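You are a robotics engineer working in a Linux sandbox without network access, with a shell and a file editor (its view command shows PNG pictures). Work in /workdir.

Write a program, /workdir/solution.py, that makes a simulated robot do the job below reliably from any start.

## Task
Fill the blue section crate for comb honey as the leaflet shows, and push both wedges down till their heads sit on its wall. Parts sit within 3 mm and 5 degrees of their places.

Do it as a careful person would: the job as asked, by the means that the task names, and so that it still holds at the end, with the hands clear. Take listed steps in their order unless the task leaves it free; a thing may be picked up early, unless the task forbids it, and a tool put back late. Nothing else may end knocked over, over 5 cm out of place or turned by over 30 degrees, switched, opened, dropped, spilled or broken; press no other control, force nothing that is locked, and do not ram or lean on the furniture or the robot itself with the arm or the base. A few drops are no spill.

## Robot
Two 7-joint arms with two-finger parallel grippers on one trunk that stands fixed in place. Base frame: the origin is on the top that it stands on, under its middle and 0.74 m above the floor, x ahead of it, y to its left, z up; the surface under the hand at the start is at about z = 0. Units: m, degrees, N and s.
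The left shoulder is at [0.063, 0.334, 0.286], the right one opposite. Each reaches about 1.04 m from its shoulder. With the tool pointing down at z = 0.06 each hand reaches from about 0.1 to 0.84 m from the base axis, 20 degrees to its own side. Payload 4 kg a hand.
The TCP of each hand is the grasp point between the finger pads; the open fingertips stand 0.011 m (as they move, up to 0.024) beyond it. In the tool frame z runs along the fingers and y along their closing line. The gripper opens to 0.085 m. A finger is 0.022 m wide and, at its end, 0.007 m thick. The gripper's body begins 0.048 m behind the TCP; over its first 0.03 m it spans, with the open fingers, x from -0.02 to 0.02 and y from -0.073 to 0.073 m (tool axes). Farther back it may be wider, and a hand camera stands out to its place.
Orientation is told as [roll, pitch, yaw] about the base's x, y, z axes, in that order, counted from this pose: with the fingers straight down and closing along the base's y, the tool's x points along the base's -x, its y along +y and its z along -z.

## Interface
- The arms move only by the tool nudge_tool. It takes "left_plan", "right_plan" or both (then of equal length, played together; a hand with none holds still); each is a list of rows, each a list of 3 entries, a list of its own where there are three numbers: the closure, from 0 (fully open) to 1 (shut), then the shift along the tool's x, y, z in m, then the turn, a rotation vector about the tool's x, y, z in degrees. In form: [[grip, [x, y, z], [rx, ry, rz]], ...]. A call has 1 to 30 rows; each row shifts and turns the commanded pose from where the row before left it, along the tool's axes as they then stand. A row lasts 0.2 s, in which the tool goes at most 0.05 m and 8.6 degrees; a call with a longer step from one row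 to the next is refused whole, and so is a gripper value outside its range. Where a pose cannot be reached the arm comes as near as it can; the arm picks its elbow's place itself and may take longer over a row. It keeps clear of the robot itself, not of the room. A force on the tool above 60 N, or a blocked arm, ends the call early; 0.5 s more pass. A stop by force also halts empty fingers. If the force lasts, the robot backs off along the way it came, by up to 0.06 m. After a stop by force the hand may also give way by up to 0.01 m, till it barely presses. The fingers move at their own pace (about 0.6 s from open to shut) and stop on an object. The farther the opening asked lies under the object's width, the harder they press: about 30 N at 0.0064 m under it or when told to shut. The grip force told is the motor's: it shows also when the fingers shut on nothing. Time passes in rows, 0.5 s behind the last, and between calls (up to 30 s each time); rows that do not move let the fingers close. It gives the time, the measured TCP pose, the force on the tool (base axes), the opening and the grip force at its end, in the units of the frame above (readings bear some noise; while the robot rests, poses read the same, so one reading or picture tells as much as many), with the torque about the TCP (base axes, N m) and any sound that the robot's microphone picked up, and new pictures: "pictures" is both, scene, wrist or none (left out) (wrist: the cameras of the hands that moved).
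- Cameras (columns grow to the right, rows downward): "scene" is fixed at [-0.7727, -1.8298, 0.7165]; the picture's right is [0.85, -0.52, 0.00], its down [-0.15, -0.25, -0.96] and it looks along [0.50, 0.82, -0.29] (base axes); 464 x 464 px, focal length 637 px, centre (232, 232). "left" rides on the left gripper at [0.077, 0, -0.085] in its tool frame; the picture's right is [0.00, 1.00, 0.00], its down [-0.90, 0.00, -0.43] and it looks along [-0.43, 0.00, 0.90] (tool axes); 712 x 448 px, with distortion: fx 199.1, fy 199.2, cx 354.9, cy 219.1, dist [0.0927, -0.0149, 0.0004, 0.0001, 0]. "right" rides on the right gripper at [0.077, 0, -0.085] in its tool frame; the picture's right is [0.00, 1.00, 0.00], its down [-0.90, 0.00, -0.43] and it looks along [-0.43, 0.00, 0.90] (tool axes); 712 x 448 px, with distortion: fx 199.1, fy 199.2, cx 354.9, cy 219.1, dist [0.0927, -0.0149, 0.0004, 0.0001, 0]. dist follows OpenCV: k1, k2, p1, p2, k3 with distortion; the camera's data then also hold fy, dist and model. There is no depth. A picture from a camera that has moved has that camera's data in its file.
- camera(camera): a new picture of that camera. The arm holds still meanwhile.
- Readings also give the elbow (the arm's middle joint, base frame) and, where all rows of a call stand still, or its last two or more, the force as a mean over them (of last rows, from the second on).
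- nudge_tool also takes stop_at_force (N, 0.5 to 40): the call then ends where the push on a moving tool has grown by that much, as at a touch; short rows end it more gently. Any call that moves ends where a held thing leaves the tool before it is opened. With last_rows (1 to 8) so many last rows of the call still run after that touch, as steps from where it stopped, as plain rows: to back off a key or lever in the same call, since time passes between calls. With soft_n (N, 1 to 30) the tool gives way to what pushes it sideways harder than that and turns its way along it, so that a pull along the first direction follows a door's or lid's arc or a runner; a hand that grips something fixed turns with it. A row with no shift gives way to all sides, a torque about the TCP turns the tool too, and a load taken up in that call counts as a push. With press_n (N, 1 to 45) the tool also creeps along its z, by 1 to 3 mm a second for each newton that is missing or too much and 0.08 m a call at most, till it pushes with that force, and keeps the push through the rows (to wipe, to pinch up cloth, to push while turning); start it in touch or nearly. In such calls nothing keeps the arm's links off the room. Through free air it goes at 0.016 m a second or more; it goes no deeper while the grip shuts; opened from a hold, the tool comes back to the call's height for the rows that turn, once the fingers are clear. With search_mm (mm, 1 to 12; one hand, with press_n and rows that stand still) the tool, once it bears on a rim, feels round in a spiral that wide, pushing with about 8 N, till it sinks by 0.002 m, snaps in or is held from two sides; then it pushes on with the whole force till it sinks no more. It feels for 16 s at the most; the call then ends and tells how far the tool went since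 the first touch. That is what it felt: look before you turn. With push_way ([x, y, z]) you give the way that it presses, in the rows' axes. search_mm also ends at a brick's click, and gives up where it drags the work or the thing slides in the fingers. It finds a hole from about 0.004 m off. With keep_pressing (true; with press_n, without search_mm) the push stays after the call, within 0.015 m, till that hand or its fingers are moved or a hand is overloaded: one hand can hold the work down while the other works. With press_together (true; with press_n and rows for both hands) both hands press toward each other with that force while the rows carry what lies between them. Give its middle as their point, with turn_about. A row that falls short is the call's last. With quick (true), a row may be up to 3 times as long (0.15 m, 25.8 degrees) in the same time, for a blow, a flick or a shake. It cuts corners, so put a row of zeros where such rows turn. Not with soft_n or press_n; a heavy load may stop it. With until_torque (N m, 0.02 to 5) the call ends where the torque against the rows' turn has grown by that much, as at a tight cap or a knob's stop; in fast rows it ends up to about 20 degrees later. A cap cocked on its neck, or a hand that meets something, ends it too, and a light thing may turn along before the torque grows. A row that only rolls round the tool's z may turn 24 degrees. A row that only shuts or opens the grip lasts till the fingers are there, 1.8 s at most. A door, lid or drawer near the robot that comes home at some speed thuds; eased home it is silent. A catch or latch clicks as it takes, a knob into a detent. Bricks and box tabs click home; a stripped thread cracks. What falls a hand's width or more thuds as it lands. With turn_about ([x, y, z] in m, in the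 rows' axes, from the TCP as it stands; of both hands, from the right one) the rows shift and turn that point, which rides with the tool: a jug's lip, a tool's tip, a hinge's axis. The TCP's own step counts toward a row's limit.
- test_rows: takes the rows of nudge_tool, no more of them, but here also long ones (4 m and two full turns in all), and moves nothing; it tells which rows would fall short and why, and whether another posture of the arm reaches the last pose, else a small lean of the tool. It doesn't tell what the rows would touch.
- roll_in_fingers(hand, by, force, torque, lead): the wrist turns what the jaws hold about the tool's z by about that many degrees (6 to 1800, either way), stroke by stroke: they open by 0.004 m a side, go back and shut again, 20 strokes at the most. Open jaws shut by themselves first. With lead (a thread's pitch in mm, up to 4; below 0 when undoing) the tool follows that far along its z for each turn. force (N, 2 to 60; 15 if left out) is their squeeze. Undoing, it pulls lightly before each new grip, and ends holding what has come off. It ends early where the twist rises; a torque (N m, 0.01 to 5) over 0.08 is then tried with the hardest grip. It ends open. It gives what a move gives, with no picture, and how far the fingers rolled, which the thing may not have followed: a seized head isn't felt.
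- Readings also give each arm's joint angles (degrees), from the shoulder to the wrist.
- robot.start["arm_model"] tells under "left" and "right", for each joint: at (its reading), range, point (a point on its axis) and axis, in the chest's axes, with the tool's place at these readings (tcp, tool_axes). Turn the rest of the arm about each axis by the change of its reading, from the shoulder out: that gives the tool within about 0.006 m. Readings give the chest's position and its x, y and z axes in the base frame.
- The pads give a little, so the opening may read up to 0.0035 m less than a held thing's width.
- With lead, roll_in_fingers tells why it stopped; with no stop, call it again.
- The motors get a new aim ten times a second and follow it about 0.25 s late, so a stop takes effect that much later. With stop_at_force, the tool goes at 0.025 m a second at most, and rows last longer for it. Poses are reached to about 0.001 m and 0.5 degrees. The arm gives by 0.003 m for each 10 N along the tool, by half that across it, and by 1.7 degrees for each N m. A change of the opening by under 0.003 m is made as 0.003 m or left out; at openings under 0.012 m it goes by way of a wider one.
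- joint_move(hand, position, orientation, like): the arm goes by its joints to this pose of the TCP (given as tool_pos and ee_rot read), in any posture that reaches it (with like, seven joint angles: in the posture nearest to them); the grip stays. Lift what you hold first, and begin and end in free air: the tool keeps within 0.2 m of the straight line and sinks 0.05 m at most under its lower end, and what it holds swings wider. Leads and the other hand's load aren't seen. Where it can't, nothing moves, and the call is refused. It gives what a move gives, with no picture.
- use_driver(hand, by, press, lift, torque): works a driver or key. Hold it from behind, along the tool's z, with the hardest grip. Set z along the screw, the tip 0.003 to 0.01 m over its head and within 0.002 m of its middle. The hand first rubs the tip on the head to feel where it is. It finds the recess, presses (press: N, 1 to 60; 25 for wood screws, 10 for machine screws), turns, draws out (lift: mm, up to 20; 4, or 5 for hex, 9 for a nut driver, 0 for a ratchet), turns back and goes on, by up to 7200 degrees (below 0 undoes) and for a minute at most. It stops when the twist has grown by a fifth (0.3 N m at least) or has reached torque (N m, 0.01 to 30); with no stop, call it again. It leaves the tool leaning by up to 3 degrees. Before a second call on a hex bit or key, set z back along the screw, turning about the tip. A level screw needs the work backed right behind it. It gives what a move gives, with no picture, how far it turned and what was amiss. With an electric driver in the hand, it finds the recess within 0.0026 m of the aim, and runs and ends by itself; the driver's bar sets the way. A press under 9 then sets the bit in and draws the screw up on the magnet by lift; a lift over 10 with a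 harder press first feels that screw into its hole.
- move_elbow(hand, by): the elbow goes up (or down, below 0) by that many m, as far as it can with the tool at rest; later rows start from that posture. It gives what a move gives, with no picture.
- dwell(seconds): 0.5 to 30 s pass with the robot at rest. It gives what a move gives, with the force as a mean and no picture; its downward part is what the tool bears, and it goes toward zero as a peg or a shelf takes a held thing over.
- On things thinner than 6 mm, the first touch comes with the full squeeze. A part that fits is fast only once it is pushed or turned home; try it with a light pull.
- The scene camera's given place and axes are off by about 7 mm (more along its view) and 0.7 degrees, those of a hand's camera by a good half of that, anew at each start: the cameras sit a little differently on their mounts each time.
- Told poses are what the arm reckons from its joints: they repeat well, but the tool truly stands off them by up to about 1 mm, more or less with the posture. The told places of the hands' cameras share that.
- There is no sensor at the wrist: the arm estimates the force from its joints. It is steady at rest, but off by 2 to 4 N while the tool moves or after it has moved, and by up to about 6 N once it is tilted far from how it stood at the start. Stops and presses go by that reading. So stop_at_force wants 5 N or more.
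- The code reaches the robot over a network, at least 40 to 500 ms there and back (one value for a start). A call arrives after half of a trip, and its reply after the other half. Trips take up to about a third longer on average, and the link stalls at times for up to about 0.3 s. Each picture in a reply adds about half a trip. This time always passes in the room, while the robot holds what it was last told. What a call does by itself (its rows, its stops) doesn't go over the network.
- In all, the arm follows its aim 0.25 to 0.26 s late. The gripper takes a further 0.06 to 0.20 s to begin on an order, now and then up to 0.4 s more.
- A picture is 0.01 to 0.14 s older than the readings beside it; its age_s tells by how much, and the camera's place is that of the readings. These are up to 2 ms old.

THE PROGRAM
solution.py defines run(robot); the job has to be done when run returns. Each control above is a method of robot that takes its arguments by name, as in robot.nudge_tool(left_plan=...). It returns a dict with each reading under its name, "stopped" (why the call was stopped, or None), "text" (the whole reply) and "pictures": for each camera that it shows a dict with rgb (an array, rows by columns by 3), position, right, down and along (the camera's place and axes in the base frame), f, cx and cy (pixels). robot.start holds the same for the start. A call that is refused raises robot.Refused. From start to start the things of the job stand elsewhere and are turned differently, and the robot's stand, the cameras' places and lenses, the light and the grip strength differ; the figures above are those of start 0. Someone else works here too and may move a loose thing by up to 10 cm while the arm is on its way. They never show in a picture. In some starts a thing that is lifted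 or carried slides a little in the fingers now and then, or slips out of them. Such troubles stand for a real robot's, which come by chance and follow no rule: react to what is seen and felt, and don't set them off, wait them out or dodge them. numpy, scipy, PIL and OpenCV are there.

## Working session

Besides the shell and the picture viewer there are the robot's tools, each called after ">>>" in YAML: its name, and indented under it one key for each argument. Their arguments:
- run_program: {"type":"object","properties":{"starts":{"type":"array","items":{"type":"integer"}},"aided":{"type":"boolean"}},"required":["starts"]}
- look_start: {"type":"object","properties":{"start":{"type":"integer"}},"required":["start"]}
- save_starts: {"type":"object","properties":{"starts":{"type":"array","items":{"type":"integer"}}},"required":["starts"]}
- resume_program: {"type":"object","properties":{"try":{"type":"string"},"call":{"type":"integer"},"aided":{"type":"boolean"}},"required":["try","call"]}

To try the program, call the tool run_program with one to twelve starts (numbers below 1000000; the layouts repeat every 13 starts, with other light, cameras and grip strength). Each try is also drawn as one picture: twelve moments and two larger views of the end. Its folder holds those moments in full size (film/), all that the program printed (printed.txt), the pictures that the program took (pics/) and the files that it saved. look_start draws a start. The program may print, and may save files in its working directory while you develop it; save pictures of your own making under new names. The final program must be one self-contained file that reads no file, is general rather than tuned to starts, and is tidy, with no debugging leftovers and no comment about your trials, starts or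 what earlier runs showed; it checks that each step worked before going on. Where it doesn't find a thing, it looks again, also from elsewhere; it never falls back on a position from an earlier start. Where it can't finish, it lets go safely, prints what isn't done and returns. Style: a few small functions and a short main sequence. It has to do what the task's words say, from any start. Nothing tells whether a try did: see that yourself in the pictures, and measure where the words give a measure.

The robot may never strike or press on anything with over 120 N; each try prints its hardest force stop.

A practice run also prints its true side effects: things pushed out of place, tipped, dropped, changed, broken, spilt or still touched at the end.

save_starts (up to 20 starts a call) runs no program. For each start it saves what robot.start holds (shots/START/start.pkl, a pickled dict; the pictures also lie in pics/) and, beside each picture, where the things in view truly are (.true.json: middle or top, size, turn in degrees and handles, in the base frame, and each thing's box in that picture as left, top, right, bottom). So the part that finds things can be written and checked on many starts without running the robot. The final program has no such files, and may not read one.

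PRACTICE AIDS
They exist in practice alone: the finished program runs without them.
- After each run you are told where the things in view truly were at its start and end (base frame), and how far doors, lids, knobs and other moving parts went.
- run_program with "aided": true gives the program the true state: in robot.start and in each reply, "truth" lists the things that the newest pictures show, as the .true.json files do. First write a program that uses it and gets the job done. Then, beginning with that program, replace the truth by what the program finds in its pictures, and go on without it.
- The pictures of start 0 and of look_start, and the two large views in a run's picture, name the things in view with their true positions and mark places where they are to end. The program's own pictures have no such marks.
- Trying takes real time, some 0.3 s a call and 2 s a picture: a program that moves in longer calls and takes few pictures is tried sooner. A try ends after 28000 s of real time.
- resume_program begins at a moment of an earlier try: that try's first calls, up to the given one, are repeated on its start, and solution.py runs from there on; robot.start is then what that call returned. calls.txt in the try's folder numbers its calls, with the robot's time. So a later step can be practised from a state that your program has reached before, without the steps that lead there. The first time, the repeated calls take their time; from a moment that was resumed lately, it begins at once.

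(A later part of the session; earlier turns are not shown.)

View /workdir/runs/032_start706/film.png

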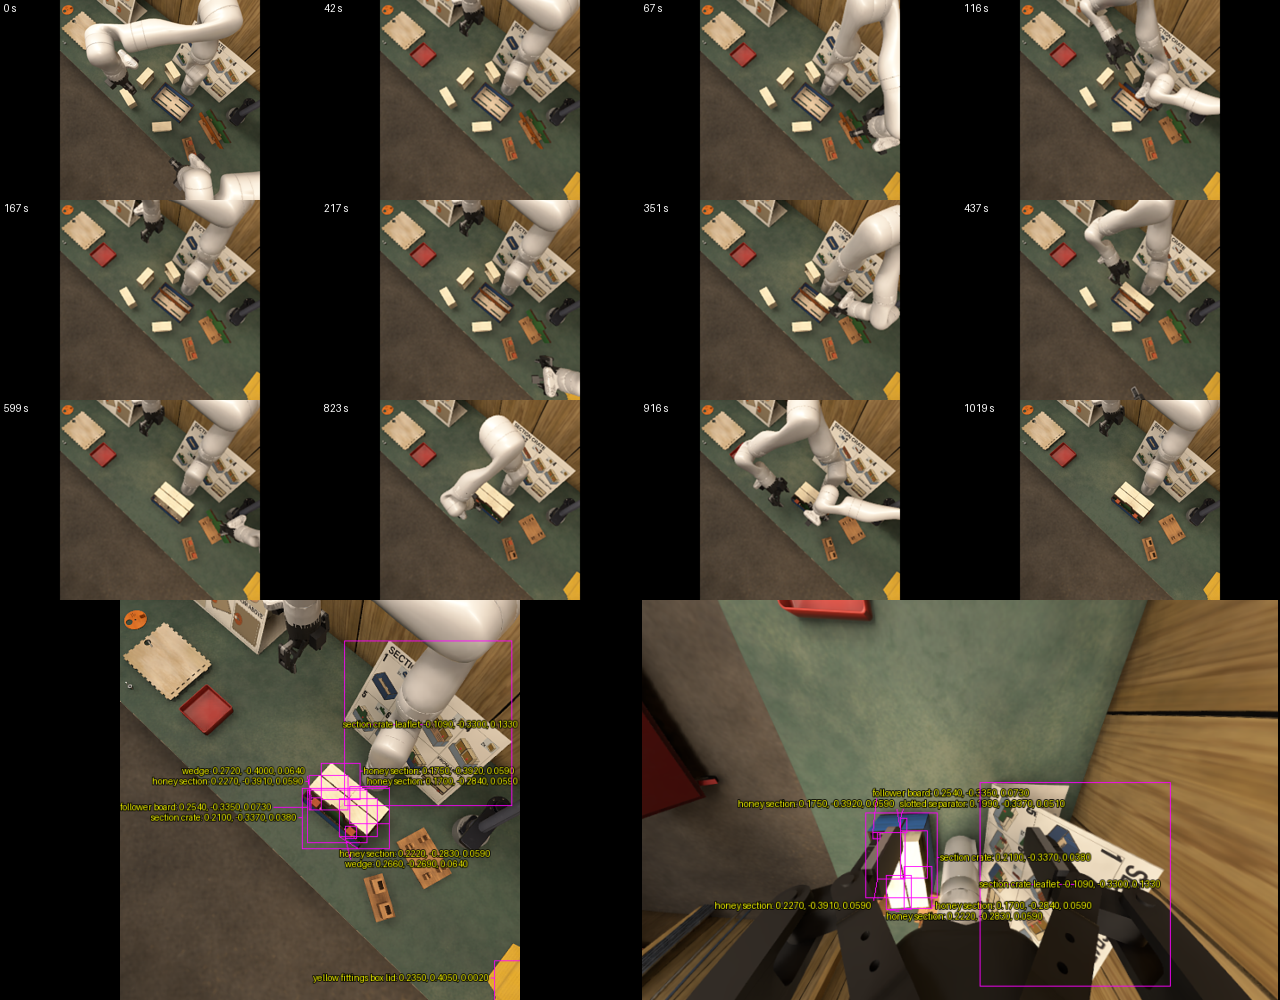

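```bash
cd /workdir; cat dev/calls.py | head -30; cat dev/sheet.py; python dev/calls.py 032_start706 2>/dev/null | tail -60 | cut -c1-200
```

```text
import sys
for run in sys.argv[1:]:
    L=[l.split() for l in open(f'/workdir/runs/{run}/calls.txt') if l[0].isdigit()]
    import glob; P=sorted(int(f.split('/')[-1].split('_')[0]) for f in glob.glob(f'/workdir/runs/{run}/pics/*.png'))[3:]
    s=''; k=0
    for l in L:
        c={'nudge_tool':'n','joint_move':'J','dwell':'.','camera':'C'}.get(l[3],'?')
        if int(l[0])%70==0: s+=f'\n{l[0]:>5} {float(l[1]):6.0f} p{P[min(k,len(P)-1)]} '
        s+=c; k+=c=='C'
    print(run,s)
# sheet.py run first last [cols] [crop]: tiles a run's pictures
import sys,glob,cv2,numpy as np
run,a,b=sys.argv[1],int(sys.argv[2]),int(sys.argv[3]); cols=int(sys.argv[4]) if len(sys.argv)>4 else 4; only=sys.argv[5] if len(sys.argv)>5 else ''
F=sorted((int(f.split('/')[-1].split('_')[0]),f) for f in glob.glob(f'/workdir/runs/{run}/pics/*{only}.png'))
T=[]
for n,f in F:
    if a<=n<=b:
        im=cv2.imread(f)[20:400,166:546]; s=1400//cols; im=cv2.resize(im,(s,s)); cv2.putText(im,f.split('/')[-1][:-4],(4,16),0,0.55,(0,255,255),2); T.append(im)
while len(T)%cols: T.append(0*T[0])
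cv2.imwrite('/tmp/sheet.png',np.vstack([np.hstack(T[i:i+cols]) for i in range(0,len(T),cols)]))
032_start706 nnJ.CJJ.CJJ.CJ.CJJJJ.CJ.CJ.CJ.CJ.CJJnJJ.Cn.CnnnnJnJ.CCnnnnnnJ.CJJJ.CJ
   70    149 p94 JJn.CJJJJ.CJ.CJ.CJ.CJ.CJ.CJJJJ.CJ.CJJJJ.CJ.CJnJ.Cn.CnnnnJnJJ.CCn.CCn.C
  140    313 p170 Cn.CCn.CCn.CCnnn.CCJJnJ.Cn.CnnnnJJJnJJJ.CCn.CCn.CCn.CCn.CCn.CCnnn.CCJJ
  210    443 p250 JnJ.Cn.CnnnnJnJJJ.CCn.CCn.CCn.CCn.CCn.CCnnn.CCJnJ.Cn.CnnnnJJnJ.CCn.CCn
  280    557 p321 .CCn.CCn.CCn.CCn.CCnnn.CCJnJ.Cn.CnnnnJJJnJ.CCn.CCn.CCn.CCn.CCn.CCn.CCn
  350    648 p396 nn.CCJJJnJJ.Cn.CnnnnJJnJJJ.CCn.CCn.CCn.CCnnn.CCnnJ.CJJJ.CJJJ.CJJJJn.CJ
  420    786 p468 .CJ.CJ.CJ.CJ.CJJnJ.Cn.CnnnnJJnJJJ.CCn.CCn.CCn.CCnnn.CCJnJJ.Cn.CnnnnJnJ
  490    908 p540 .CCn.CCn.CCn.CCnnn.CCJJJnJ.CnnnnJnJJJ.CnnnnJn.CJ.CJJJJn.CJ.CJJ
```

```bash
cd /workdir; python dev/sheet.py 032_start706 418 452 4; ls runs/032_start706/pics | awk -F_ '$1>=418 && $1<=452' | grep png | tr '\n' ' '
```

```text
422_right.png 423_left.png 426_right.png 427_left.png 430_right.png 431_left.png 434_right.png 435_left.png 440_right.png 441_left.png 447_right.png 452_left.png 
```

View /tmp/sheet.png

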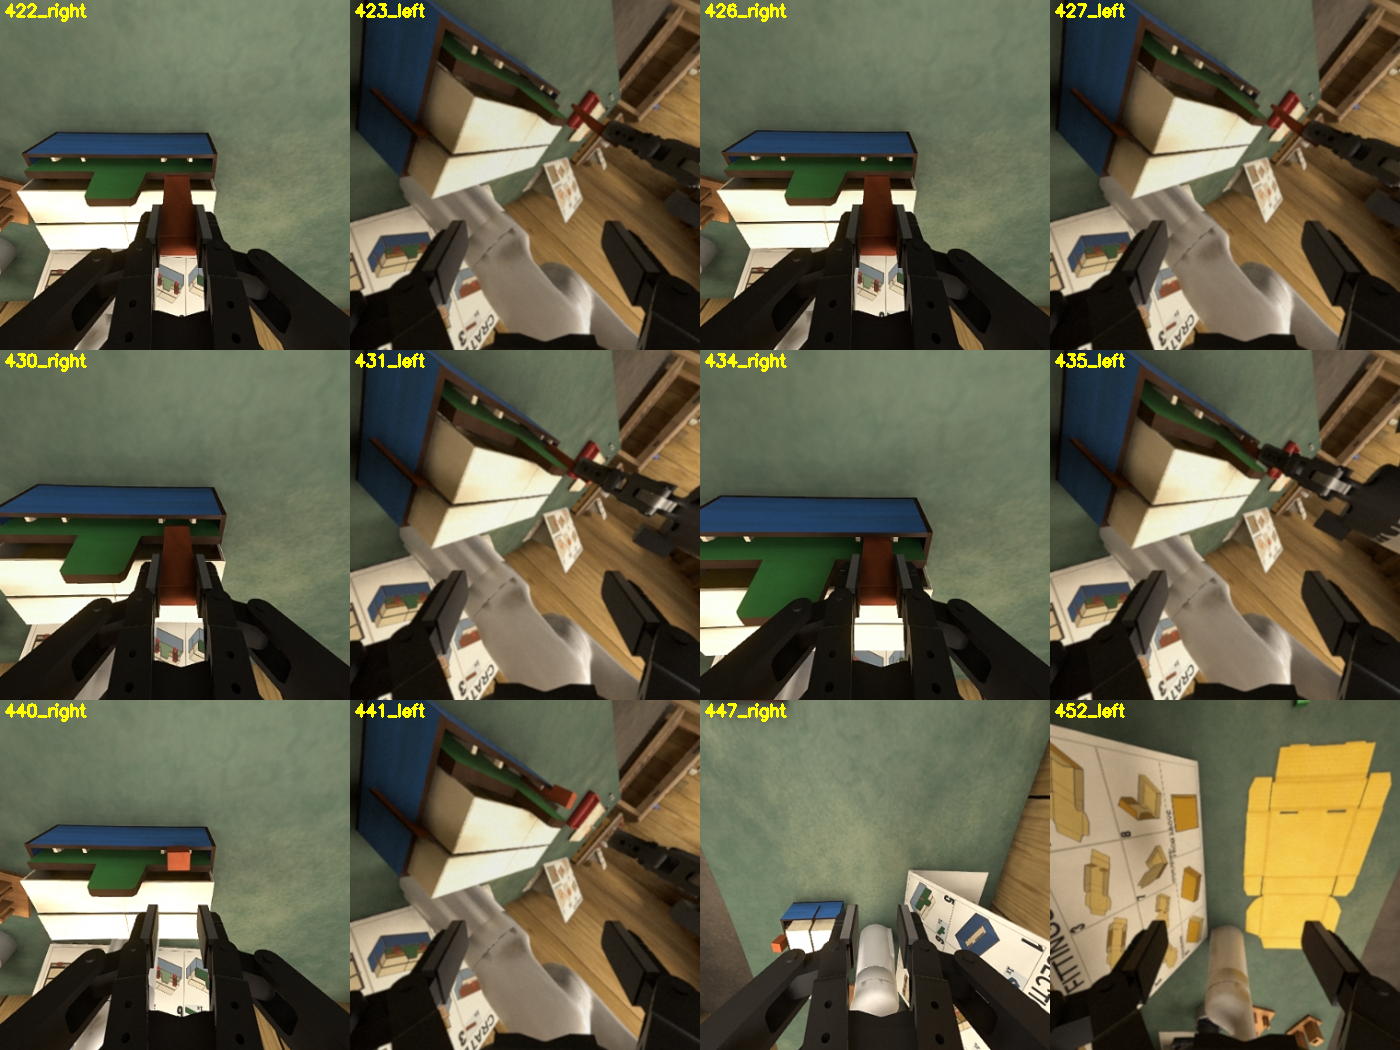

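>>> run_program:
  starts: [711,712,713,714,715,716,717,718,719,720,721,723]

```text
start 711: the program ran to its end; ended at 777 s after 469 calls; force stops 0; side effects: none; picture: runs/033_start711/film.png
truly, at the start (base frame, m): section crate middle [0.248, -0.282, 0.038], turned -173.0 degrees; slotted separator middle [0.168, -0.041, 0.047], turned 87.0 degrees; honey section middle [0.363, -0.463, 0.054], turned 96.0 degrees; honey section middle [0.069, -0.461, 0.054], turned 45.0 degrees; honey section middle [0.269, -0.461, 0.054], turned 69.0 degrees; honey section middle [0.083, -0.575, 0.054], turned 160.0 degrees; follower board middle [0.118, -0.038, 0.078], turned 87.0 degrees; wedge middle [0.282, -0.138, 0.051], turned 100.0 degrees; wedge middle [0.27, -0.069, 0.051], turned 100.0 degrees; wedge rack middle [0.278, -0.104, 0.03], turned 100.0 degrees
truly, at the end (base frame, m): section crate middle [0.249, -0.28, 0.038], turned -174.0 degrees; slotted separator middle [0.25, -0.291, 0.051], turned 6.0 degrees; honey section middle [0.301, -0.259, 0.059], turned -174.0 degrees; honey section middle [0.194, -0.272, 0.059], turned 6.0 degrees; honey section middle [0.198, -0.323, 0.059], turned -174.0 degrees; honey section middle [0.307, -0.311, 0.059], turned -174.0 degrees; follower board middle [0.245, -0.236, 0.073], turned -174.0 degrees; wedge middle [0.177, -0.229, 0.064], turned -174.0 degrees; wedge middle [0.308, -0.214, 0.064], turned -174.0 degrees; fittings box leaflet middle [-0.094, 0.55, 0.133], turned 90.0 degrees; yellow fittings box middle [0.235, 0.602, 0.002], turned 180.0 degrees; section crate leaflet middle [-0.115, -0.384, 0.133], turned 85.0 degrees; yellow fittings box back wall middle [0.235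, 0.501, 0.002], turned to -0.0 degrees (shut 90.0, open 0.0); yellow fittings box right lid wing middle [0.135, 0.402, 0.002], turned to 0.0 degrees (shut 90.0, open 0.0); yellow fittings box lid middle [0.235, 0.405, 0.002], turned to 0.0 degrees (shut 90.0, open 0.0); yellow fittings box left side middle [0.346, 0.602, 0.002], turned to 0.0 degrees (shut 90.0, open 0.0)
truly, parts that move: yellow fittings box left back ear turns from 90 (shut) to 0 (open) degrees: 0 at the start, 0 to 0 on the way, 0 at the end; yellow fittings box left lid wing turns from 90 (shut) to 0 (open) degrees: 0 at the start, 0 to 0 on the way, 0 at the end; yellow fittings box left side turns from 90 (shut) to 0 (open) degrees: 0 at the start, 0 to 0 on the way, 0 at the end; yellow fittings box back wall turns from 90 (shut) to 0 (open) degrees: -0 at the start, -0 to -0 on the way, -0 at the end; yellow fittings box lid turns from 90 (shut) to 0 (open) degrees: 0 at the start, 0 to 0 on the way, 0 at the end; yellow fittings box right lid wing turns from 90 (shut) to 0 (open) degrees: 0 at the start, 0 to 0 on the way, 0 at the end; yellow fittings box right side turns from 90 (shut) to 0 (open) degrees: 0 at the start, 0 to 0 on the way, 0 at the end; yellow fittings box right front ear turns from 90 (shut) to 0 (open) degrees: -0 at the start, -0 to -0 on the way, -0 at the end
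The crate is filled and wedged.

start 712: the program ran to its end; ended at 799 s after 457 calls; force stops 0; side effects: none; picture: runs/033_start712/film.png
truly, at the start (base frame, m): section crate middle [0.197, 0.516, 0.038], turned 176.0 degrees; slotted separator middle [0.113, 0.74, 0.047], turned 112.0 degrees; honey section middle [0.338, 0.195, 0.054], turned 90.0 degrees; honey section middle [0.161, 0.224, 0.054], turned 98.0 degrees; honey section middle [0.22, 0.379, 0.054], turned 19.0 degrees; honey section middle [0.028, 0.215, 0.054], turned -141.0 degrees; follower board middle [0.067, 0.722, 0.078], turned 112.0 degrees; wedge middle [0.264, 0.685, 0.051], turned 106.0 degrees; wedge middle [0.244, 0.752, 0.051], turned 106.0 degrees; scrap tray middle [0.225, -0.155, 0.015], turned 90.0 degrees
truly, at the end (base frame, m): section crate middle [0.198, 0.518, 0.038], turned 176.0 degrees; slotted separator middle [0.197, 0.507, 0.051], turned 176.0 degrees; honey section middle [0.253, 0.529, 0.059], turned 176.0 degrees; honey section middle [0.14, 0.485, 0.059], turned 176.0 degrees; honey section middle [0.25, 0.478, 0.059], turned -4.0 degrees; honey section middle [0.144, 0.537, 0.059], turned -4.0 degrees; follower board middle [0.2, 0.562, 0.073], turned -4.0 degrees; wedge middle [0.137, 0.582, 0.064], turned 176.0 degrees; wedge middle [0.266, 0.573, 0.064], turned 176.0 degrees; board rack middle [0.09, 0.731, 0.021], turned 112.0 degrees; new disc middle [0.155, -0.625, 0.009], turned 160.0 degrees; wedge rack middle [0.256, 0.72, 0.03], turned 106.0 degrees; section crate leaflet middle [-0.155, 0.403, 0.133], turned 94.0 degrees; cracked disc middle [0.285, -0.625, 0.009], turned 50.0 degrees
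truly, parts that move: yellow fittings box lid flap turns from 90 (shut) to 0 (open) degrees: 0 at the start, 0 to 0 on the way, 0 at the end; yellow fittings box left lid wing turns from 90 (shut) to 0 (open) degrees: 0 at the start, 0 to 0 on the way, 0 at the end; yellow fittings box lid turns from 90 (shut) to 0 (open) degrees: 0 at the start, 0 to 0 on the way, 0 at the end
The crate is filled and wedged.

start 713: the program ran to its end; ended at 1054 s after 588 calls; force stops 0; side effects: none; picture: runs/033_start713/film.png
truly, at the start (base frame, m): section crate middle [0.223, 0.246, 0.038], turned 87.0 degrees; slotted separator middle [0.238, 0.569, 0.047], turned 105.0 degrees; honey section middle [0.396, 0.171, 0.054], turned 99.0 degrees; honey section middle [0.229, 0.026, 0.054], turned 105.0 degrees; honey section middle [0.389, 0.331, 0.054], turned 22.0 degrees; honey section middle [0.077, 0.192, 0.054], turned -54.0 degrees; follower board middle [0.19, 0.556, 0.078], turned 105.0 degrees; wedge middle [0.344, 0.434, 0.051], turned 89.0 degrees; wedge middle [0.345, 0.504, 0.051], turned 89.0 degrees; wedge rack middle [0.347, 0.469, 0.03], turned 89.0 degrees; board rack middle [0.214, 0.563, 0.021], turned 105.0 degrees
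truly, at the end (base frame, m): section crate middle [0.225, 0.246, 0.038], turned 87.0 degrees; slotted separator middle [0.214, 0.247, 0.051], turned -93.0 degrees; honey section middle [0.185, 0.194, 0.059], turned 87.0 degrees; honey section middle [0.237, 0.19, 0.059], turned 87.0 degrees; honey section middle [0.191, 0.303, 0.059], turned 87.0 degrees; honey section middle [0.242, 0.3, 0.059], turned -93.0 degrees; follower board middle [0.268, 0.244, 0.073], turned 87.0 degrees; wedge middle [0.28, 0.178, 0.064], turned 87.0 degrees; wedge middle [0.287, 0.308, 0.064], turned 87.0 degrees; board rack middle [0.213, 0.563, 0.021], turned 105.0 degrees; new disc middle [0.205, -0.775, 0.009], turned 160.0 degrees
truly, parts that move: yellow fittings box lid flap turns from 90 (shut) to 0 (open) degrees: 0 at the start, 0 to 0 on the way, 0 at the end; yellow fittings box lid turns from 90 (shut) to 0 (open) degrees: 0 at the start, 0 to 0 on the way, 0 at the end; yellow fittings box left lid wing turns from 90 (shut) to 0 (open) degrees: 0 at the start, 0 to 0 on the way, 0 at the end; yellow fittings box right lid wing turns from 90 (shut) to 0 (open) degrees: 0 at the start, 0 to 0 on the way, 0 at the end
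Trouble: the separator slipped out
Trouble: the section slipped out
The crate is filled and wedged.

start 714: the program ran to its end; ended at 892 s after 477 calls; force stops 0; side effects: none; picture: runs/033_start714/film.png
truly, at the start (base frame, m): section crate middle [0.275, -0.481, 0.038], turned -177.0 degrees; slotted separator middle [0.2, -0.71, 0.047], turned -63.0 degrees; honey section middle [0.004, -0.205, 0.054], turned -132.0 degrees; honey section middle [0.032, -0.501, 0.054], turned -33.0 degrees; honey section middle [0.132, -0.161, 0.054], turned -102.0 degrees; honey section middle [0.238, -0.29, 0.054], turned -116.0 degrees; follower board middle [0.244, -0.687, 0.078], turned -63.0 degrees; wedge middle [0.053, -0.675, 0.051], turned -93.0 degrees; wedge middle [0.05, -0.745, 0.051], turned -93.0 degrees; section crate leaflet middle [0.514, -0.384, 0.133], turned -87.0 degrees; board rack middle [0.222, -0.698, 0.021], turned -63.0 degrees
truly, at the end (base frame, m): section crate middle [0.276, -0.477, 0.038], turned -177.0 degrees; slotted separator middle [0.277, -0.488, 0.051], turned 3.0 degrees; honey section middle [0.22, -0.466, 0.059], turned -177.0 degrees; honey section middle [0.223, -0.517, 0.059], turned 3.0 degrees; honey section middle [0.33, -0.459, 0.059], turned -177.0 degrees; honey section middle [0.332, -0.51, 0.059], turned -177.0 degrees; follower board middle [0.274, -0.434, 0.073], turned 3.0 degrees; wedge middle [0.207, -0.422, 0.064], turned -177.0 degrees; wedge middle [0.337, -0.414, 0.064], turned -177.0 degrees; wedge rack middle [0.049, -0.709, 0.03], turned -93.0 degrees; board rack middle [0.222, -0.698, 0.021], turned -63.0 degrees
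truly, parts that move: yellow fittings box lid flap turns from 90 (shut) to 0 (open) degrees: 0 at the start, 0 to 0 on the way, 0 at the end; yellow fittings box right lid wing turns from 90 (shut) to 0 (open) degrees: 0 at the start, 0 to 0 on the way, 0 at the end; yellow fittings box lid turns from 90 (shut) to 0 (open) degrees: 0 at the start, 0 to 0 on the way, 0 at the end; yellow fittings box left lid wing turns from 90 (shut) to 0 (open) degrees: 0 at the start, 0 to 0 on the way, 0 at the end
The crate is filled and wedged.

start 715: the program ran to its end; ended at 1038 s after 517 calls; force stops 0; side effects: none; picture: runs/033_start715/film.png
truly, at the start (base frame, m): section crate middle [0.216, -0.371, 0.038], turned 90.0 degrees; slotted separator middle [0.238, -0.698, 0.047], turned -80.0 degrees; honey section middle [0.01, -0.211, 0.054], turned -78.0 degrees; honey section middle [0.094, -0.151, 0.054], turned -90.0 degrees; honey section middle [0.192, -0.138, 0.054], turned -95.0 degrees; honey section middle [0.284, -0.156, 0.054], turned -74.0 degrees; follower board middle [0.287, -0.689, 0.078], turned -80.0 degrees; wedge middle [0.123, -0.543, 0.051], turned -93.0 degrees; wedge middle [0.118, -0.612, 0.051], turned -93.0 degrees; wedge rack middle [0.119, -0.577, 0.03], turned -93.0 degrees; board rack middle [0.263, -0.693, 0.021], turned -80.0 degrees; yellow fittings box lid flap middle [0.165, -1.015, 0.002], turned to 0.0 degrees (shut 90.0, open 0.0); yellow fittings box left lid wing middle [0.064, -1.102, 0.002], turned to 0.0 degrees (shut 90.0, open 0.0); section crate leaflet middle [0.483, -0.357, 0.133], turned -82.0 degrees; yellow fittings box lid middle [0.165, -1.105, 0.002], turned to 0.0 degrees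 (shut 90.0, open 0.0)
truly, at the end (base frame, m): section crate middle [0.217, -0.373, 0.038], turned 90.0 degrees; slotted separator middle [0.206, -0.373, 0.051], turned -90.0 degrees; honey section middle [0.18, -0.428, 0.059], turned 90.0 degrees; honey section middle [0.231, -0.32, 0.059], turned -90.0 degrees; honey section middle [0.18, -0.319, 0.059], turned -90.0 degrees; honey section middle [0.232, -0.428, 0.059], turned -90.0 degrees; follower board middle [0.261, -0.373, 0.073], turned -90.0 degrees; wedge middle [0.276, -0.307, 0.064], turned 90.0 degrees; wedge middle [0.308, -0.411, 0.012], turned 164.0 degrees; wedge rack middle [0.118, -0.577, 0.03], turned -93.0 degrees; board rack middle [0.263, -0.693, 0.021], turned -80.0 degrees
truly, parts that move: yellow fittings box lid flap turns from 90 (shut) to 0 (open) degrees: 0 at the start, 0 to 0 on the way, 0 at the end; yellow fittings box left lid wing turns from 90 (shut) to 0 (open) degrees: 0 at the start, 0 to 0 on the way, 0 at the end; yellow fittings box lid turns from 90 (shut) to 0 (open) degrees: 0 at the start, 0 to 0 on the way, 0 at the end; yellow fittings box right lid wing turns from 90 (shut) to 0 (open) degrees: 0 at the start, 0 to 0 on the way, 0 at the end; yellow fittings box right back ear turns from 90 (shut) to 0 (open) degrees: 0 at the start, 0 to 0 on the way, 0 at the end
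Trouble: the wedge slipped out
Trouble: no hand can take the wedge
Trouble: no hand can take the wedge
Trouble: no hand can take the wedge
Not done: a wedge

start 716: the program ran to its end; ended at 982 s after 478 calls; force stops 0; side effects: none; picture: runs/033_start716/film.png
truly, at the start (base frame, m): section crate middle [0.162, 0.058, 0.038], turned -90.0 degrees; slotted separator middle [0.18, -0.211, 0.047], turned -74.0 degrees; honey section middle [0.217, 0.392, 0.054], turned 63.0 degrees; honey section middle [0.04, 0.224, 0.054], turned -6.0 degrees; honey section middle [0.23, 0.269, 0.054], turned 8.0 degrees; honey section middle [-0.001, 0.095, 0.054], turned -6.0 degrees; follower board middle [0.229, -0.198, 0.078], turned -74.0 degrees; wedge middle [0.028, -0.147, 0.051], turned -112.0 degrees; wedge middle [0.002, -0.212, 0.051], turned -112.0 degrees; section crate leaflet middle [0.424, 0.104, 0.133], turned -85.0 degrees; board rack middle [0.205, -0.204, 0.021], turned -74.0 degrees
truly, at the end (base frame, m): section crate middle [0.161, 0.058, 0.038], turned -90.0 degrees; slotted separator middle [0.172, 0.059, 0.051], turned 90.0 degrees; honey section middle [0.146, 0.003, 0.059], turned -90.0 degrees; honey section middle [0.198, 0.113, 0.059], turned 90.0 degrees; honey section middle [0.147, 0.113, 0.059], turned 90.0 degrees; honey section middle [0.197, 0.002, 0.059], turned 90.0 degrees; follower board middle [0.117, 0.058, 0.073], turned -90.0 degrees; wedge middle [0.101, -0.007, 0.064], turned -90.0 degrees; wedge middle [0.102, 0.123, 0.064], turned -90.0 degrees; scrap tray middle [0.075, 0.655, 0.015], turned -90.0 degrees; yellow fittings box left lid wing middle [0.014, -0.652, 0.002], turned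 to 0.0 degrees (shut 90.0, open 0.0); yellow fittings box lid middle [0.115, -0.655, 0.002], turned to 0.0 degrees (shut 90.0, open 0.0); yellow fittings box lid flap middle [0.115, -0.565, 0.002], turned to 0.0 degrees (shut 90.0, open 0.0); yellow fittings box back wall middle [0.115, -0.751, 0.002], turned to -0.0 degrees (shut 90.0, open 0.0); yellow fittings box left back ear middle [0.004, -0.751, 0.002], turned to 0.0 degrees (shut 90.0, open 0.0); yellow fittings box right lid wing middle [0.215, -0.652, 0.002], turned to 0.0 degrees (shut 90.0, open 0.0)
truly, parts that move: yellow fittings box lid flap turns from 90 (shut) to 0 (open) degrees: 0 at the start, 0 to 0 on the way, 0 at the end; yellow fittings box left lid wing turns from 90 (shut) to 0 (open) degrees: 0 at the start, 0 to 0 on the way, 0 at the end; yellow fittings box lid turns from 90 (shut) to 0 (open) degrees: 0 at the start, 0 to 0 on the way, 0 at the end; yellow fittings box back wall turns from 90 (shut) to 0 (open) degrees: -0 at the start, -0 to -0 on the way, -0 at the end; yellow fittings box left back ear turns from 90 (shut) to 0 (open) degrees: 0 at the start, 0 to 0 on the way, 0 at the end; yellow fittings box right lid wing turns from 90 (shut) to 0 (open) degrees: 0 at the start, 0 to 0 on the way, 0 at the end; yellow fittings box right back ear turns from 90 (shut) to 0 (open) degrees: 0 at the start, 0 to 0 on the way, 0 at the end; yellow fittings box left side turns from 90 (shut) to 0 (open) degrees: 0 at the start, 0 to 0 on the way, 0 at the end
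The crate is filled and wedged.

start 717: the program ran to its end; ended at 727 s after 444 calls; force stops 0; side effects: none; picture: runs/033_start717/film.png
truly, at the start (base frame, m): section crate middle [0.215, 0.462, 0.038], turned 91.0 degrees; slotted separator middle [0.178, 0.804, 0.047], turned 86.0 degrees; honey section middle [0.344, 0.485, 0.054], turned -107.0 degrees; honey section middle [0.35, 0.272, 0.054], turned -47.0 degrees; honey section middle [0.196, 0.231, 0.054], turned 89.0 degrees; honey section middle [0.054, 0.167, 0.054], turned -30.0 degrees; follower board middle [0.128, 0.807, 0.078], turned 86.0 degrees; wedge middle [0.366, 0.649, 0.051], turned 86.0 degrees; wedge middle [0.371, 0.718, 0.051], turned 86.0 degrees; scrap tray middle [0.275, -0.105, 0.015], turned 90.0 degrees; wedge rack middle [0.371, 0.683, 0.03], turned 86.0 degrees
truly, at the end (base frame, m): section crate middle [0.215, 0.461, 0.038], turned 90.0 degrees; slotted separator middle [0.204, 0.461, 0.051], turned 90.0 degrees; honey section middle [0.178, 0.515, 0.059], turned -90.0 degrees; honey section middle [0.23, 0.516, 0.059], turned -90.0 degrees; honey section middle [0.23, 0.406, 0.059], turned 90.0 degrees; honey section middle [0.178, 0.406, 0.059], turned 90.0 degrees; follower board middle [0.26, 0.461, 0.073], turned 90.0 degrees; wedge middle [0.275, 0.396, 0.064], turned 90.0 degrees; wedge middle [0.275, 0.526, 0.064], turned 90.0 degrees; section crate leaflet middle [-0.068, 0.608, 0.133], turned 96.0 degrees; new disc middle [0.205, -0.575, 0.009], turned 160.0 degrees; board rack middle [0.153, 0.805, 0.021], turned 86.0 degrees; cracked disc middle [0.335, -0.575, 0.009], turned 50.0 degrees; wedge rack middle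 [0.371, 0.683, 0.03], turned 86.0 degrees
truly, parts that move: yellow fittings box lid flap turns from 90 (shut) to 0 (open) degrees: 0 at the start, 0 to 0 on the way, 0 at the end; yellow fittings box right lid wing turns from 90 (shut) to 0 (open) degrees: 0 at the start, 0 to 0 on the way, 0 at the end; yellow fittings box lid turns from 90 (shut) to 0 (open) degrees: 0 at the start, 0 to 0 on the way, 0 at the end; yellow fittings box left lid wing turns from 90 (shut) to 0 (open) degrees: 0 at the start, 0 to 0 on the way, 0 at the end
The crate is filled and wedged.

start 718: the program ran to its end; ended at 805 s after 439 calls; force stops 0; side effects: none; picture: runs/033_start718/film.png
truly, at the start (base frame, m): section crate middle [0.201, -0.294, 0.038], turned 88.0 degrees; slotted separator middle [0.228, -0.003, 0.047], turned 81.0 degrees; honey section middle [0.108, -0.637, 0.054], turned -72.0 degrees; honey section middle [0.293, -0.519, 0.054], turned 173.0 degrees; honey section middle [0.373, -0.312, 0.054], turned 42.0 degrees; honey section middle [0.049, -0.482, 0.054], turned -82.0 degrees; follower board middle [0.178, 0.005, 0.078], turned 81.0 degrees; wedge middle [0.373, -0.078, 0.051], turned 91.0 degrees; wedge middle [0.372, -0.008, 0.051], turned 91.0 degrees; wedge rack middle [0.375, -0.043, 0.03], turned 91.0 degrees; scrap tray middle [0.275, -0.905, 0.015], turned 90.0 degrees; board rack middle [0.203, 0.001, 0.021], turned 81.0 degrees
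truly, at the end (base frame, m): section crate middle [0.202, -0.293, 0.038], turned 89.0 degrees; slotted separator middle [0.191, -0.293, 0.051], turned 89.0 degrees; honey section middle [0.215, -0.348, 0.059], turned -91.0 degrees; honey section middle [0.164, -0.347, 0.059], turned 89.0 degrees; honey section middle [0.218, -0.239, 0.059], turned 89.0 degrees; honey section middle [0.167, -0.237, 0.059], turned 88.0 degrees; follower board middle [0.246, -0.294, 0.073], turned 89.0 degrees; wedge middle [0.263, -0.229, 0.064], turned 89.0 degrees; wedge middle [0.26, -0.36, 0.064], turned 89.0 degrees; fittings box leaflet middle [-0.094, 0.55, 0.133], turned 90.0 degrees; yellow fittings box right side middle [0.124, 0.602, 0.002], turned to 0.0 degrees (shut 90.0, open 0.0); yellow fittings box right back ear middle [0.125, 0.501, 0.002], turned to 0.0 degrees (shut 90.0, open 0.0); yellow fittings box middle [0.235, 0.602, 0.002], turned 180.0 degrees; yellow fittings box back wall middle [0.235, 0.501, 0.002], turned to -0.0 degrees (shut 90.0, open 0.0); yellow fittings box right lid wing middle [0.135, 0.402, 0.002], turned to 0.0 degrees (shut 90.0, open 0.0); section crate leaflet middle [-0.113, -0.347, 0.133], turned 89.0 degrees
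truly, parts that move: yellow fittings box left back ear turns from 90 (shut) to 0 (open) degrees: 0 at the start, 0 to 0 on the way, 0 at the end; yellow fittings box left side turns from 90 (shut) to 0 (open) degrees: 0 at the start, 0 to 0 on the way, 0 at the end; yellow fittings box left lid wing turns from 90 (shut) to 0 (open) degrees: 0 at the start, 0 to 0 on the way, 0 at the end; yellow fittings box back wall turns from 90 (shut) to 0 (open) degrees: -0 at the start, -0 to -0 on the way, -0 at the end; yellow fittings box lid turns from 90 (shut) to 0 (open) degrees: 0 at the start, 0 to 0 on the way, 0 at the end; yellow fittings box right side turns from 90 (shut) to 0 (open) degrees: 0 at the start, 0 to 0 on the way, 0 at the end; yellow fittings box right back ear turns from 90 (shut) to 0 (open) degrees: 0 at the start, 0 to 0 on the way, 0 at the end; yellow fittings box right lid wing turns from 90 (shut) to 0 (open) degrees: 0 at the start, 0 to 0 on the way, 0 at the end
The crate is filled and wedged.

start 719: the program ran to its end; ended at 846 s after 450 calls; force stops 0; side effects: none; picture: runs/033_start719/film.png
truly, at the start (base frame, m): section crate middle [0.207, -0.338, 0.038], turned 93.0 degrees; slotted separator middle [0.18, -0.062, 0.047], turned 71.0 degrees; honey section middle [0.372, -0.55, 0.054], turned 75.0 degrees; honey section middle [0.362, -0.285, 0.054], turned -43.0 degrees; honey section middle [0.21, -0.562, 0.054], turned 3.0 degrees; honey section middle [0.067, -0.468, 0.054], turned 73.0 degrees; follower board middle [0.132, -0.046, 0.078], turned 71.0 degrees; wedge middle [0.319, -0.106, 0.051], turned 58.0 degrees; wedge middle [0.355, -0.046, 0.051], turned 58.0 degrees; wedge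 rack middle [0.339, -0.077, 0.03], turned 58.0 degrees; scrap tray middle [0.275, -0.905, 0.015], turned 90.0 degrees
truly, at the end (base frame, m): section crate middle [0.208, -0.335, 0.038], turned 92.0 degrees; slotted separator middle [0.197, -0.337, 0.051], turned 92.0 degrees; honey section middle [0.225, -0.39, 0.059], turned 92.0 degrees; honey section middle [0.221, -0.281, 0.059], turned -88.0 degrees; honey section middle [0.168, -0.282, 0.059], turned 92.0 degrees; honey section middle [0.173, -0.392, 0.059], turned 92.0 degrees; follower board middle [0.252, -0.333, 0.073], turned 92.0 degrees; wedge middle [0.265, -0.268, 0.064], turned 92.0 degrees; wedge middle [0.27, -0.398, 0.064], turned 92.0 degrees; fittings box leaflet middle [-0.094, 0.55, 0.133], turned 90.0 degrees; yellow fittings box middle [0.235, 0.602, 0.002], turned 180.0 degrees; yellow fittings box back wall middle [0.235, 0.501, 0.002], turned to -0.0 degrees (shut 90.0, open 0.0); yellow fittings box right lid wing middle [0.135, 0.402, 0.002], turned to 0.0 degrees (shut 90.0, open 0.0); section crate leaflet middle [-0.109, -0.33, 0.133], turned 88.0 degrees; yellow fittings box lid middle [0.235, 0.405, 0.002], turned to 0.0 degrees (shut 90.0, open 0.0); yellow fittings box left side middle [0.346, 0.602, 0.002], turned to 0.0 degrees (shut 90.0, open 0.0)
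truly, parts that move: yellow fittings box left back ear turns from 90 (shut) to 0 (open) degrees: 0 at the start, 0 to 0 on the way, 0 at the end; yellow fittings box left side turns from 90 (shut) to 0 (open) degrees: 0 at the start, 0 to 0 on the way, 0 at the end; yellow fittings box left lid wing turns from 90 (shut) to 0 (open) degrees: 0 at the start, 0 to 0 on the way, 0 at the end; yellow fittings box back wall turns from 90 (shut) to 0 (open) degrees: -0 at the start, -0 to -0 on the way, -0 at the end; yellow fittings box lid turns from 90 (shut) to 0 (open) degrees: 0 at the start, 0 to 0 on the way, 0 at the end; yellow fittings box right lid wing turns from 90 (shut) to 0 (open) degrees: 0 at the start, 0 to 0 on the way, 0 at the end; yellow fittings box right side turns from 90 (shut) to 0 (open) degrees: 0 at the start, 0 to 0 on the way, 0 at the end; yellow fittings box right front ear turns from 90 (shut) to 0 (open) degrees: -0 at the start, -0 to -0 on the way, -0 at the end
The crate is filled and wedged.

start 720: the program ran to its end; ended at 722 s after 431 calls; force stops 0; side effects: none; picture: runs/033_start720/film.png
truly, at the start (base frame, m): section crate middle [0.587, 0.178, 0.038], turned 44.0 degrees; slotted separator middle [0.628, 0.498, 0.047], turned 59.0 degrees; honey section middle [0.418, -0.05, 0.054], turned 71.0 degrees; honey section middle [0.351, 0.063, 0.054], turned -137.0 degrees; honey section middle [0.385, 0.25, 0.054], turned 70.0 degrees; honey section middle [0.508, 0.347, 0.054], turned 131.0 degrees; follower board middle [0.585, 0.523, 0.078], turned 59.0 degrees; wedge middle [0.635, 0.372, 0.051], turned 30.0 degrees; wedge middle [0.696, 0.408, 0.051], turned 30.0 degrees;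 section crate leaflet middle [0.332, 0.579, 0.133], turned 47.0 degrees; board rack middle [0.606, 0.51, 0.021], turned 59.0 degrees; wedge rack middle [0.667, 0.388, 0.03], turned 30.0 degrees
truly, at the end (base frame, m): section crate middle [0.587, 0.177, 0.038], turned 43.0 degrees; slotted separator middle [0.579, 0.184, 0.051], turned 43.0 degrees; honey section middle [0.637, 0.204, 0.059], turned 43.0 degrees; honey section middle [0.602, 0.241, 0.059], turned -137.0 degrees; honey section middle [0.522, 0.166, 0.059], turned 43.0 degrees; honey section middle [0.558, 0.129, 0.059], turned 43.0 degrees; follower board middle [0.617, 0.145, 0.073], turned 43.0 degrees; wedge middle [0.581, 0.089, 0.064], turned 43.0 degrees; wedge middle [0.675, 0.178, 0.064], turned 43.0 degrees; section crate leaflet middle [0.332, 0.579, 0.133], turned 47.0 degrees; cracked disc middle [-0.17, -0.573, 0.009], turned 5.0 degrees; board rack middle [0.606, 0.511, 0.021], turned 59.0 degrees
truly, parts that move: yellow fittings box lid flap turns from 90 (shut) to 0 (open) degrees: 0 at the start, 0 to 0 on the way, 0 at the end; yellow fittings box right lid wing turns from 90 (shut) to 0 (open) degrees: 0 at the start, 0 to 0 on the way, 0 at the end; yellow fittings box lid turns from 90 (shut) to 0 (open) degrees: 0 at the start, 0 to 0 on the way, 0 at the end
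The crate is filled and wedged.

start 721: the program ran to its end; ended at 882 s after 514 calls; force stops 0; side effects: none; picture: runs/033_start721/film.png
truly, at the start (base frame, m): section crate middle [0.267, 0.078, 0.038], turned 112.0 degrees; slotted separator middle [0.261, -0.186, 0.047], turned -104.0 degrees; honey section middle [0.087, 0.209, 0.054], turned 35.0 degrees; honey section middle [0.062, 0.108, 0.054], turned -170.0 degrees; honey section middle [0.191, 0.349, 0.054], turned -53.0 degrees; honey section middle [0.322, 0.332, 0.054], turned -155.0 degrees; follower board middle [0.31, -0.199, 0.078], turned -104.0 degrees; wedge middle [0.105, 0.013, 0.051], turned -96.0 degrees; wedge middle [0.099, -0.057, 0.051], turned -96.0 degrees; section crate leaflet middle [0.52, 0.054, 0.133], turned -89.0 degrees; board rack middle [0.285, -0.192, 0.021], turned -104.0 degrees; wedge rack middle [0.1, -0.022, 0.03], turned -96.0 degrees
truly, at the end (base frame, m): section crate middle [0.267, 0.078, 0.038], turned 113.0 degrees; slotted separator middle [0.256, 0.075, 0.051], turned -67.0 degrees; honey section middle [0.255, 0.013, 0.059], turned -67.0 degrees; honey section middle [0.212, 0.113, 0.059], turned 113.0 degrees; honey section middle [0.259, 0.134, 0.059], turned -67.0 degrees; honey section middle [0.301, 0.033, 0.059], turned 113.0 degrees; follower board middle [0.307, 0.094, 0.073], turned -67.0 degrees; wedge middle [0.347, 0.041, 0.064], turned 115.0 degrees; wedge middle [0.296, 0.161, 0.064], turned 113.0 degrees; yellow fittings box left lid wing middle [0.065, -0.602, 0.002], turned to 0.0 degrees (shut 90.0, open 0.0); yellow fittings box left back ear middle [0.055, -0.701, 0.002], turned to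 0.0 degrees (shut 90.0, open 0.0); scrap tray middle [0.125, 0.705, 0.015], turned -90.0 degrees; yellow fittings box lid middle [0.165, -0.605, 0.002], turned to 0.0 degrees (shut 90.0, open 0.0); yellow fittings box back wall middle [0.165, -0.701, 0.002], turned to -0.0 degrees (shut 90.0, open 0.0); yellow fittings box lid flap middle [0.165, -0.514, 0.002], turned to 0.0 degrees (shut 90.0, open 0.0); yellow fittings box left side middle [0.054, -0.802, 0.002], turned to 0.0 degrees (shut 90.0, open 0.0)
truly, parts that move: yellow fittings box left lid wing turns from 90 (shut) to 0 (open) degrees: 0 at the start, 0 to 0 on the way, 0 at the end; yellow fittings box left back ear turns from 90 (shut) to 0 (open) degrees: 0 at the start, 0 to 0 on the way, 0 at the end; yellow fittings box lid turns from 90 (shut) to 0 (open) degrees: 0 at the start, 0 to 0 on the way, 0 at the end; yellow fittings box back wall turns from 90 (shut) to 0 (open) degrees: -0 at the start, -0 to -0 on the way, -0 at the end; yellow fittings box lid flap turns from 90 (shut) to 0 (open) degrees: 0 at the start, 0 to 0 on the way, 0 at the end; yellow fittings box left side turns from 90 (shut) to 0 (open) degrees: 0 at the start, 0 to 0 on the way, 0 at the end; yellow fittings box right lid wing turns from 90 (shut) to 0 (open) degrees: 0 at the start, 0 to 0 on the way, 0 at the end; yellow fittings box right back ear turns from 90 (shut) to 0 (open) degrees: 0 at the start, 0 to 0 on the way, 0 at the end
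Trouble: the separator slipped out
The crate is filled and wedged.

start 723: the program ran to its end; ended at 806 s after 447 calls; force stops 0; side effects: none; picture: runs/033_start723/film.png
truly, at the start (base frame, m): section crate middle [0.167, 0.547, 0.038], turned 86.0 degrees; slotted separator middle [0.137, 0.801, 0.047], turned 90.0 degrees; honey section middle [0.326, 0.46, 0.054], turned -67.0 degrees; honey section middle [0.255, 0.283, 0.054], turned 81.0 degrees; honey section middle [0.013, 0.204, 0.054], turned 90.0 degrees; honey section middle [0.009, 0.49, 0.054], turned 91.0 degrees; follower board middle [0.087, 0.801, 0.078], turned 90.0 degrees; wedge middle [0.339, 0.685, 0.051], turned 90.0 degrees; wedge middle [0.34, 0.755, 0.051], turned 90.0 degrees; board rack middle [0.112, 0.801, 0.021], turned 90.0 degrees; wedge rack middle [0.341, 0.72, 0.03], turned 90.0 degrees; scrap tray middle [0.225, -0.055, 0.015], turned 90.0 degrees; section crate leaflet middle [-0.159, 0.593, 0.133], turned 88.0 degrees
truly, at the end (base frame, m): section crate middle [0.168, 0.548, 0.038], turned 85.0 degrees; slotted separator middle [0.157, 0.549, 0.051], turned 85.0 degrees; honey section middle [0.187, 0.6, 0.059], turned -95.0 degrees; honey section middle [0.177, 0.491, 0.059], turned 85.0 degrees; honey section middle [0.135, 0.606, 0.059], turned -95.0 degrees; honey section middle [0.126, 0.497, 0.059], turned 85.0 degrees; follower board middle [0.211, 0.545, 0.073], turned 85.0 degrees; wedge middle [0.221, 0.478, 0.064], turned 85.0 degrees; wedge middle [0.232, 0.607, 0.064], turned 85.0 degrees; section crate leaflet middle [-0.159, 0.593, 0.133], turned 88.0 degrees; new disc middle [0.155, -0.525, 0.009], turned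 160.0 degrees; board rack middle [0.112, 0.801, 0.021], turned 90.0 degrees; cracked disc middle [0.285, -0.525, 0.009], turned 50.0 degrees; wedge rack middle [0.342, 0.72, 0.03], turned 90.0 degrees
truly, parts that move: yellow fittings box lid flap turns from 90 (shut) to 0 (open) degrees: 0 at the start, 0 to 0 on the way, 0 at the end; yellow fittings box right lid wing turns from 90 (shut) to 0 (open) degrees: 0 at the start, 0 to 0 on the way, 0 at the end; yellow fittings box lid turns from 90 (shut) to 0 (open) degrees: 0 at the start, 0 to 0 on the way, 0 at the end
The crate is filled and wedged.
```

```bash
cd /workdir; cmp solution.py runs/033_start715/solution.py && echo same; python dev/calls.py 033_start715 | tail -4; ls runs/033_start715/pics | grep png | tail -40 | tr '\n' ' '; cat src/c_arms.py | sed -n 60,139p
```

```text
same
  280    552 p327 JJnJ.Cn.CnnnnJnJJJJ.CCn.CCn.CCn.CCn.CCn.CCn.CCnnn.CCJJJJJnJ.Cn.CnnnnJJ
  350    692 p403 JnJJJJ.CCn.CCn.CCn.CCnnn.CCJJJJnJ.Cn.CnnnnJJnn.CJ.CJJJ.CJJJJn.CJ.CJ.CJ
  420    829 p470 .CJ.CJ.CJJJ.CJ.CJ.CJ.CJnn.C.CJJJJ.CJJJJJJ.CJ.CJ.CJ.CJ.CJ.CJJnn.C.CJJJJ
  490    978 p543 .CJJJJJ.CJ.CJ.CJ.CJ.CJ.CJJnn
408_left.png 412_right.png 413_left.png 416_right.png 417_left.png 422_right.png 423_left.png 432_right.png 435_right.png 445_left.png 448_right.png 454_left.png 461_right.png 464_right.png 467_right.png 470_right.png 473_right.png 476_right.png 482_right.png 485_right.png 488_right.png 491_right.png 497_left.png 499_right.png 505_left.png 513_right.png 516_right.png 519_right.png 522_right.png 526_right.png 529_right.png 535_right.png 537_left.png 543_left.png 551_right.png 554_right.png 557_right.png 560_right.png 563_right.png 566_right.png     reach = tools[:, :3, 3] - HAND_LENGTH * tools[:, :3, 2] - SHOULDER[hand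]
    length = norm(reach)[:, None]
    along = reach / length
    side = np.cross([0, 0, 1], along)
    side /= norm(side)[:, None]
    out = np.cos(np.radians(swivel)) * np.cross(along, side) + np.sin(np.radians(swivel)) * side
    cos = (UPPER_ARM ** 2 + length ** 2 - FOREARM ** 2) / (2 * UPPER_ARM * length)
    reached, cos = cos[:, 0] < 1, np.minimum(cos, 1)
    upper = cos * along + np.sqrt(1 - cos ** 2) * out
    lean = np.where((upper * along)[:, :2].sum(1) < 0, -1, 1)
    a1, a2 = np.arctan2(lean * upper[:, 1], lean * upper[:, 0]), lean * np.arccos(np.clip(upper[:, 2], -1, 1))
    R = turn("z", a1) @ turn("y", a2)
    fore = np.einsum("nji,nj->ni", R, reach - UPPER_ARM * upper)
    a3, a4 = np.arctan2(fore[:, 1], fore[:, 0]), np.arctan2(norm(fore[:, :2]), fore[:, 2])
    M = np.swapaxes(R @ turn("z", a3) @ turn("y", a4), 1, 2) @ tools[:, :3, :3] @ FLANGE
    a5, a6 = np.arctan2(M[:, 1, 2], M[:, 0, 2]), np.arccos(np.clip(M[:, 2, 2], -1, 1))
    joints = np.degrees(np.c_[a1, a2, a3, a4, a5, a6, np.arctan2(M[:, 2, 1], -M[:, 2, 0])]) * JOINT_SIGN[hand]
    return np.where(reached[:, None], joints, np.nan)


def joint_room(joints):
    """Degrees left to the nearest joint limit; a stretched elbow counts as one."""
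    room = np.minimum(joints - JOINT_RANGE[0], JOINT_RANGE[1] - joints)
    room[..., 3] = np.minimum(room[..., 3], (joints[..., 3] - 10) / 2)
    return np.nan_to_num(room.min(-1), nan=-90)


def arm_rods(hand, joints):
    """Upper arm, forearm, neck, fingers and camera as rods: two ends and a radius."""
    (elbow,), (wrist,), (T,) = links(hand, joints)
    a, b, c, d, e = apply(T, MM * np.array([[0, 0, -80], [0, 40, -50], [0, -40, -50], [80, 0, -90], [60, 0, -160]]))
    return [(SHOULDER[hand], elbow, LINK_RADIUS), (elbow, wrist, LINK_RADIUS), (wrist, a, LINK_RADIUS),
            (b, c, 0.06), (d, e, 0.04)]


def other(hand):
    return HANDS[hand == "left"]


@dataclass
class Room:
    """What an arm has to keep clear of."""
    bench: Bench
    things: list
    other_arm: np.ndarray

    def robot_gap(self, hand, joints, points):
        """For each posture, the least distance of arm and points on the tool from the rest of the robot and the wall.

        That of the forearm from the things counts too."""
        elbow, wrist, T = links(hand, joints)
        shoulder = SHOULDER[hand] + 0 * elbow
        k = np.linspace(0, 1, 7)[:, None, None]
        ends = shoulder + 0.3 * (elbow - shoulder), elbow, wrist, wrist + 0.13 * T[:, :3, 2]
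        upper, fore, neck = (np.swapaxes(a + k * (b - a), 0, 1) for a, b in zip(ends, ends[1:]))
        cloud = np.concatenate([upper, fore, neck, apply(T, points)], 1)
        radius = np.where(np.arange(cloud.shape[1]) < 21, LINK_RADIUS, 0)
        foot = np.array([1, 1, 0])
        gap = self.bench.depth(cloud)
        far = SHOULDER[other(hand)]
        for a, b, r in MAST + arm_rods(other(hand), self.other_arm) + [(far * foot, far, LINK_RADIUS + 0.005)]:
            gap = np.minimum(gap, rod_distance(cloud, np.array(a), np.array(b), r))
        own = np.minimum(rod_distance(cloud[:, 14:], SHOULDER[hand] * foot, SHOULDER[hand], LINK_RADIUS + 0.005),
                         rod_distance(cloud[:, 14:], shoulder[:, None], elbow[:, None], LINK_RADIUS))
        gap[:, 14:] = np.minimum(gap[:, 14:], own)
        gap[:, 7:21] = np.minimum(gap[:, 7:21], self.gap(cloud[:, 7:21], 0.11))
        return (gap - radius).min(1)

    def gap(self, cloud, reach=0.04):
        """Distance of points from the bench and from what stands there within some reach."""
        gap = self.bench.gap(cloud)
        for thing in self.things:
            local = apply(inv(thing.pose), cloud)
            near = (np.maximum(thing.shape.low - local, local - thing.shape.high) < reach).all(-1)
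            gap[near] = np.minimum(gap[near], thing.shape.distance(local[near]))
        return gap

    def thing_gap(self, tools, points):
        """That distance for each tool pose, of points that ride on it."""
        return self.gap(apply(np.reshape(tools, (-1, 4, 4)), points)).min(1)
```

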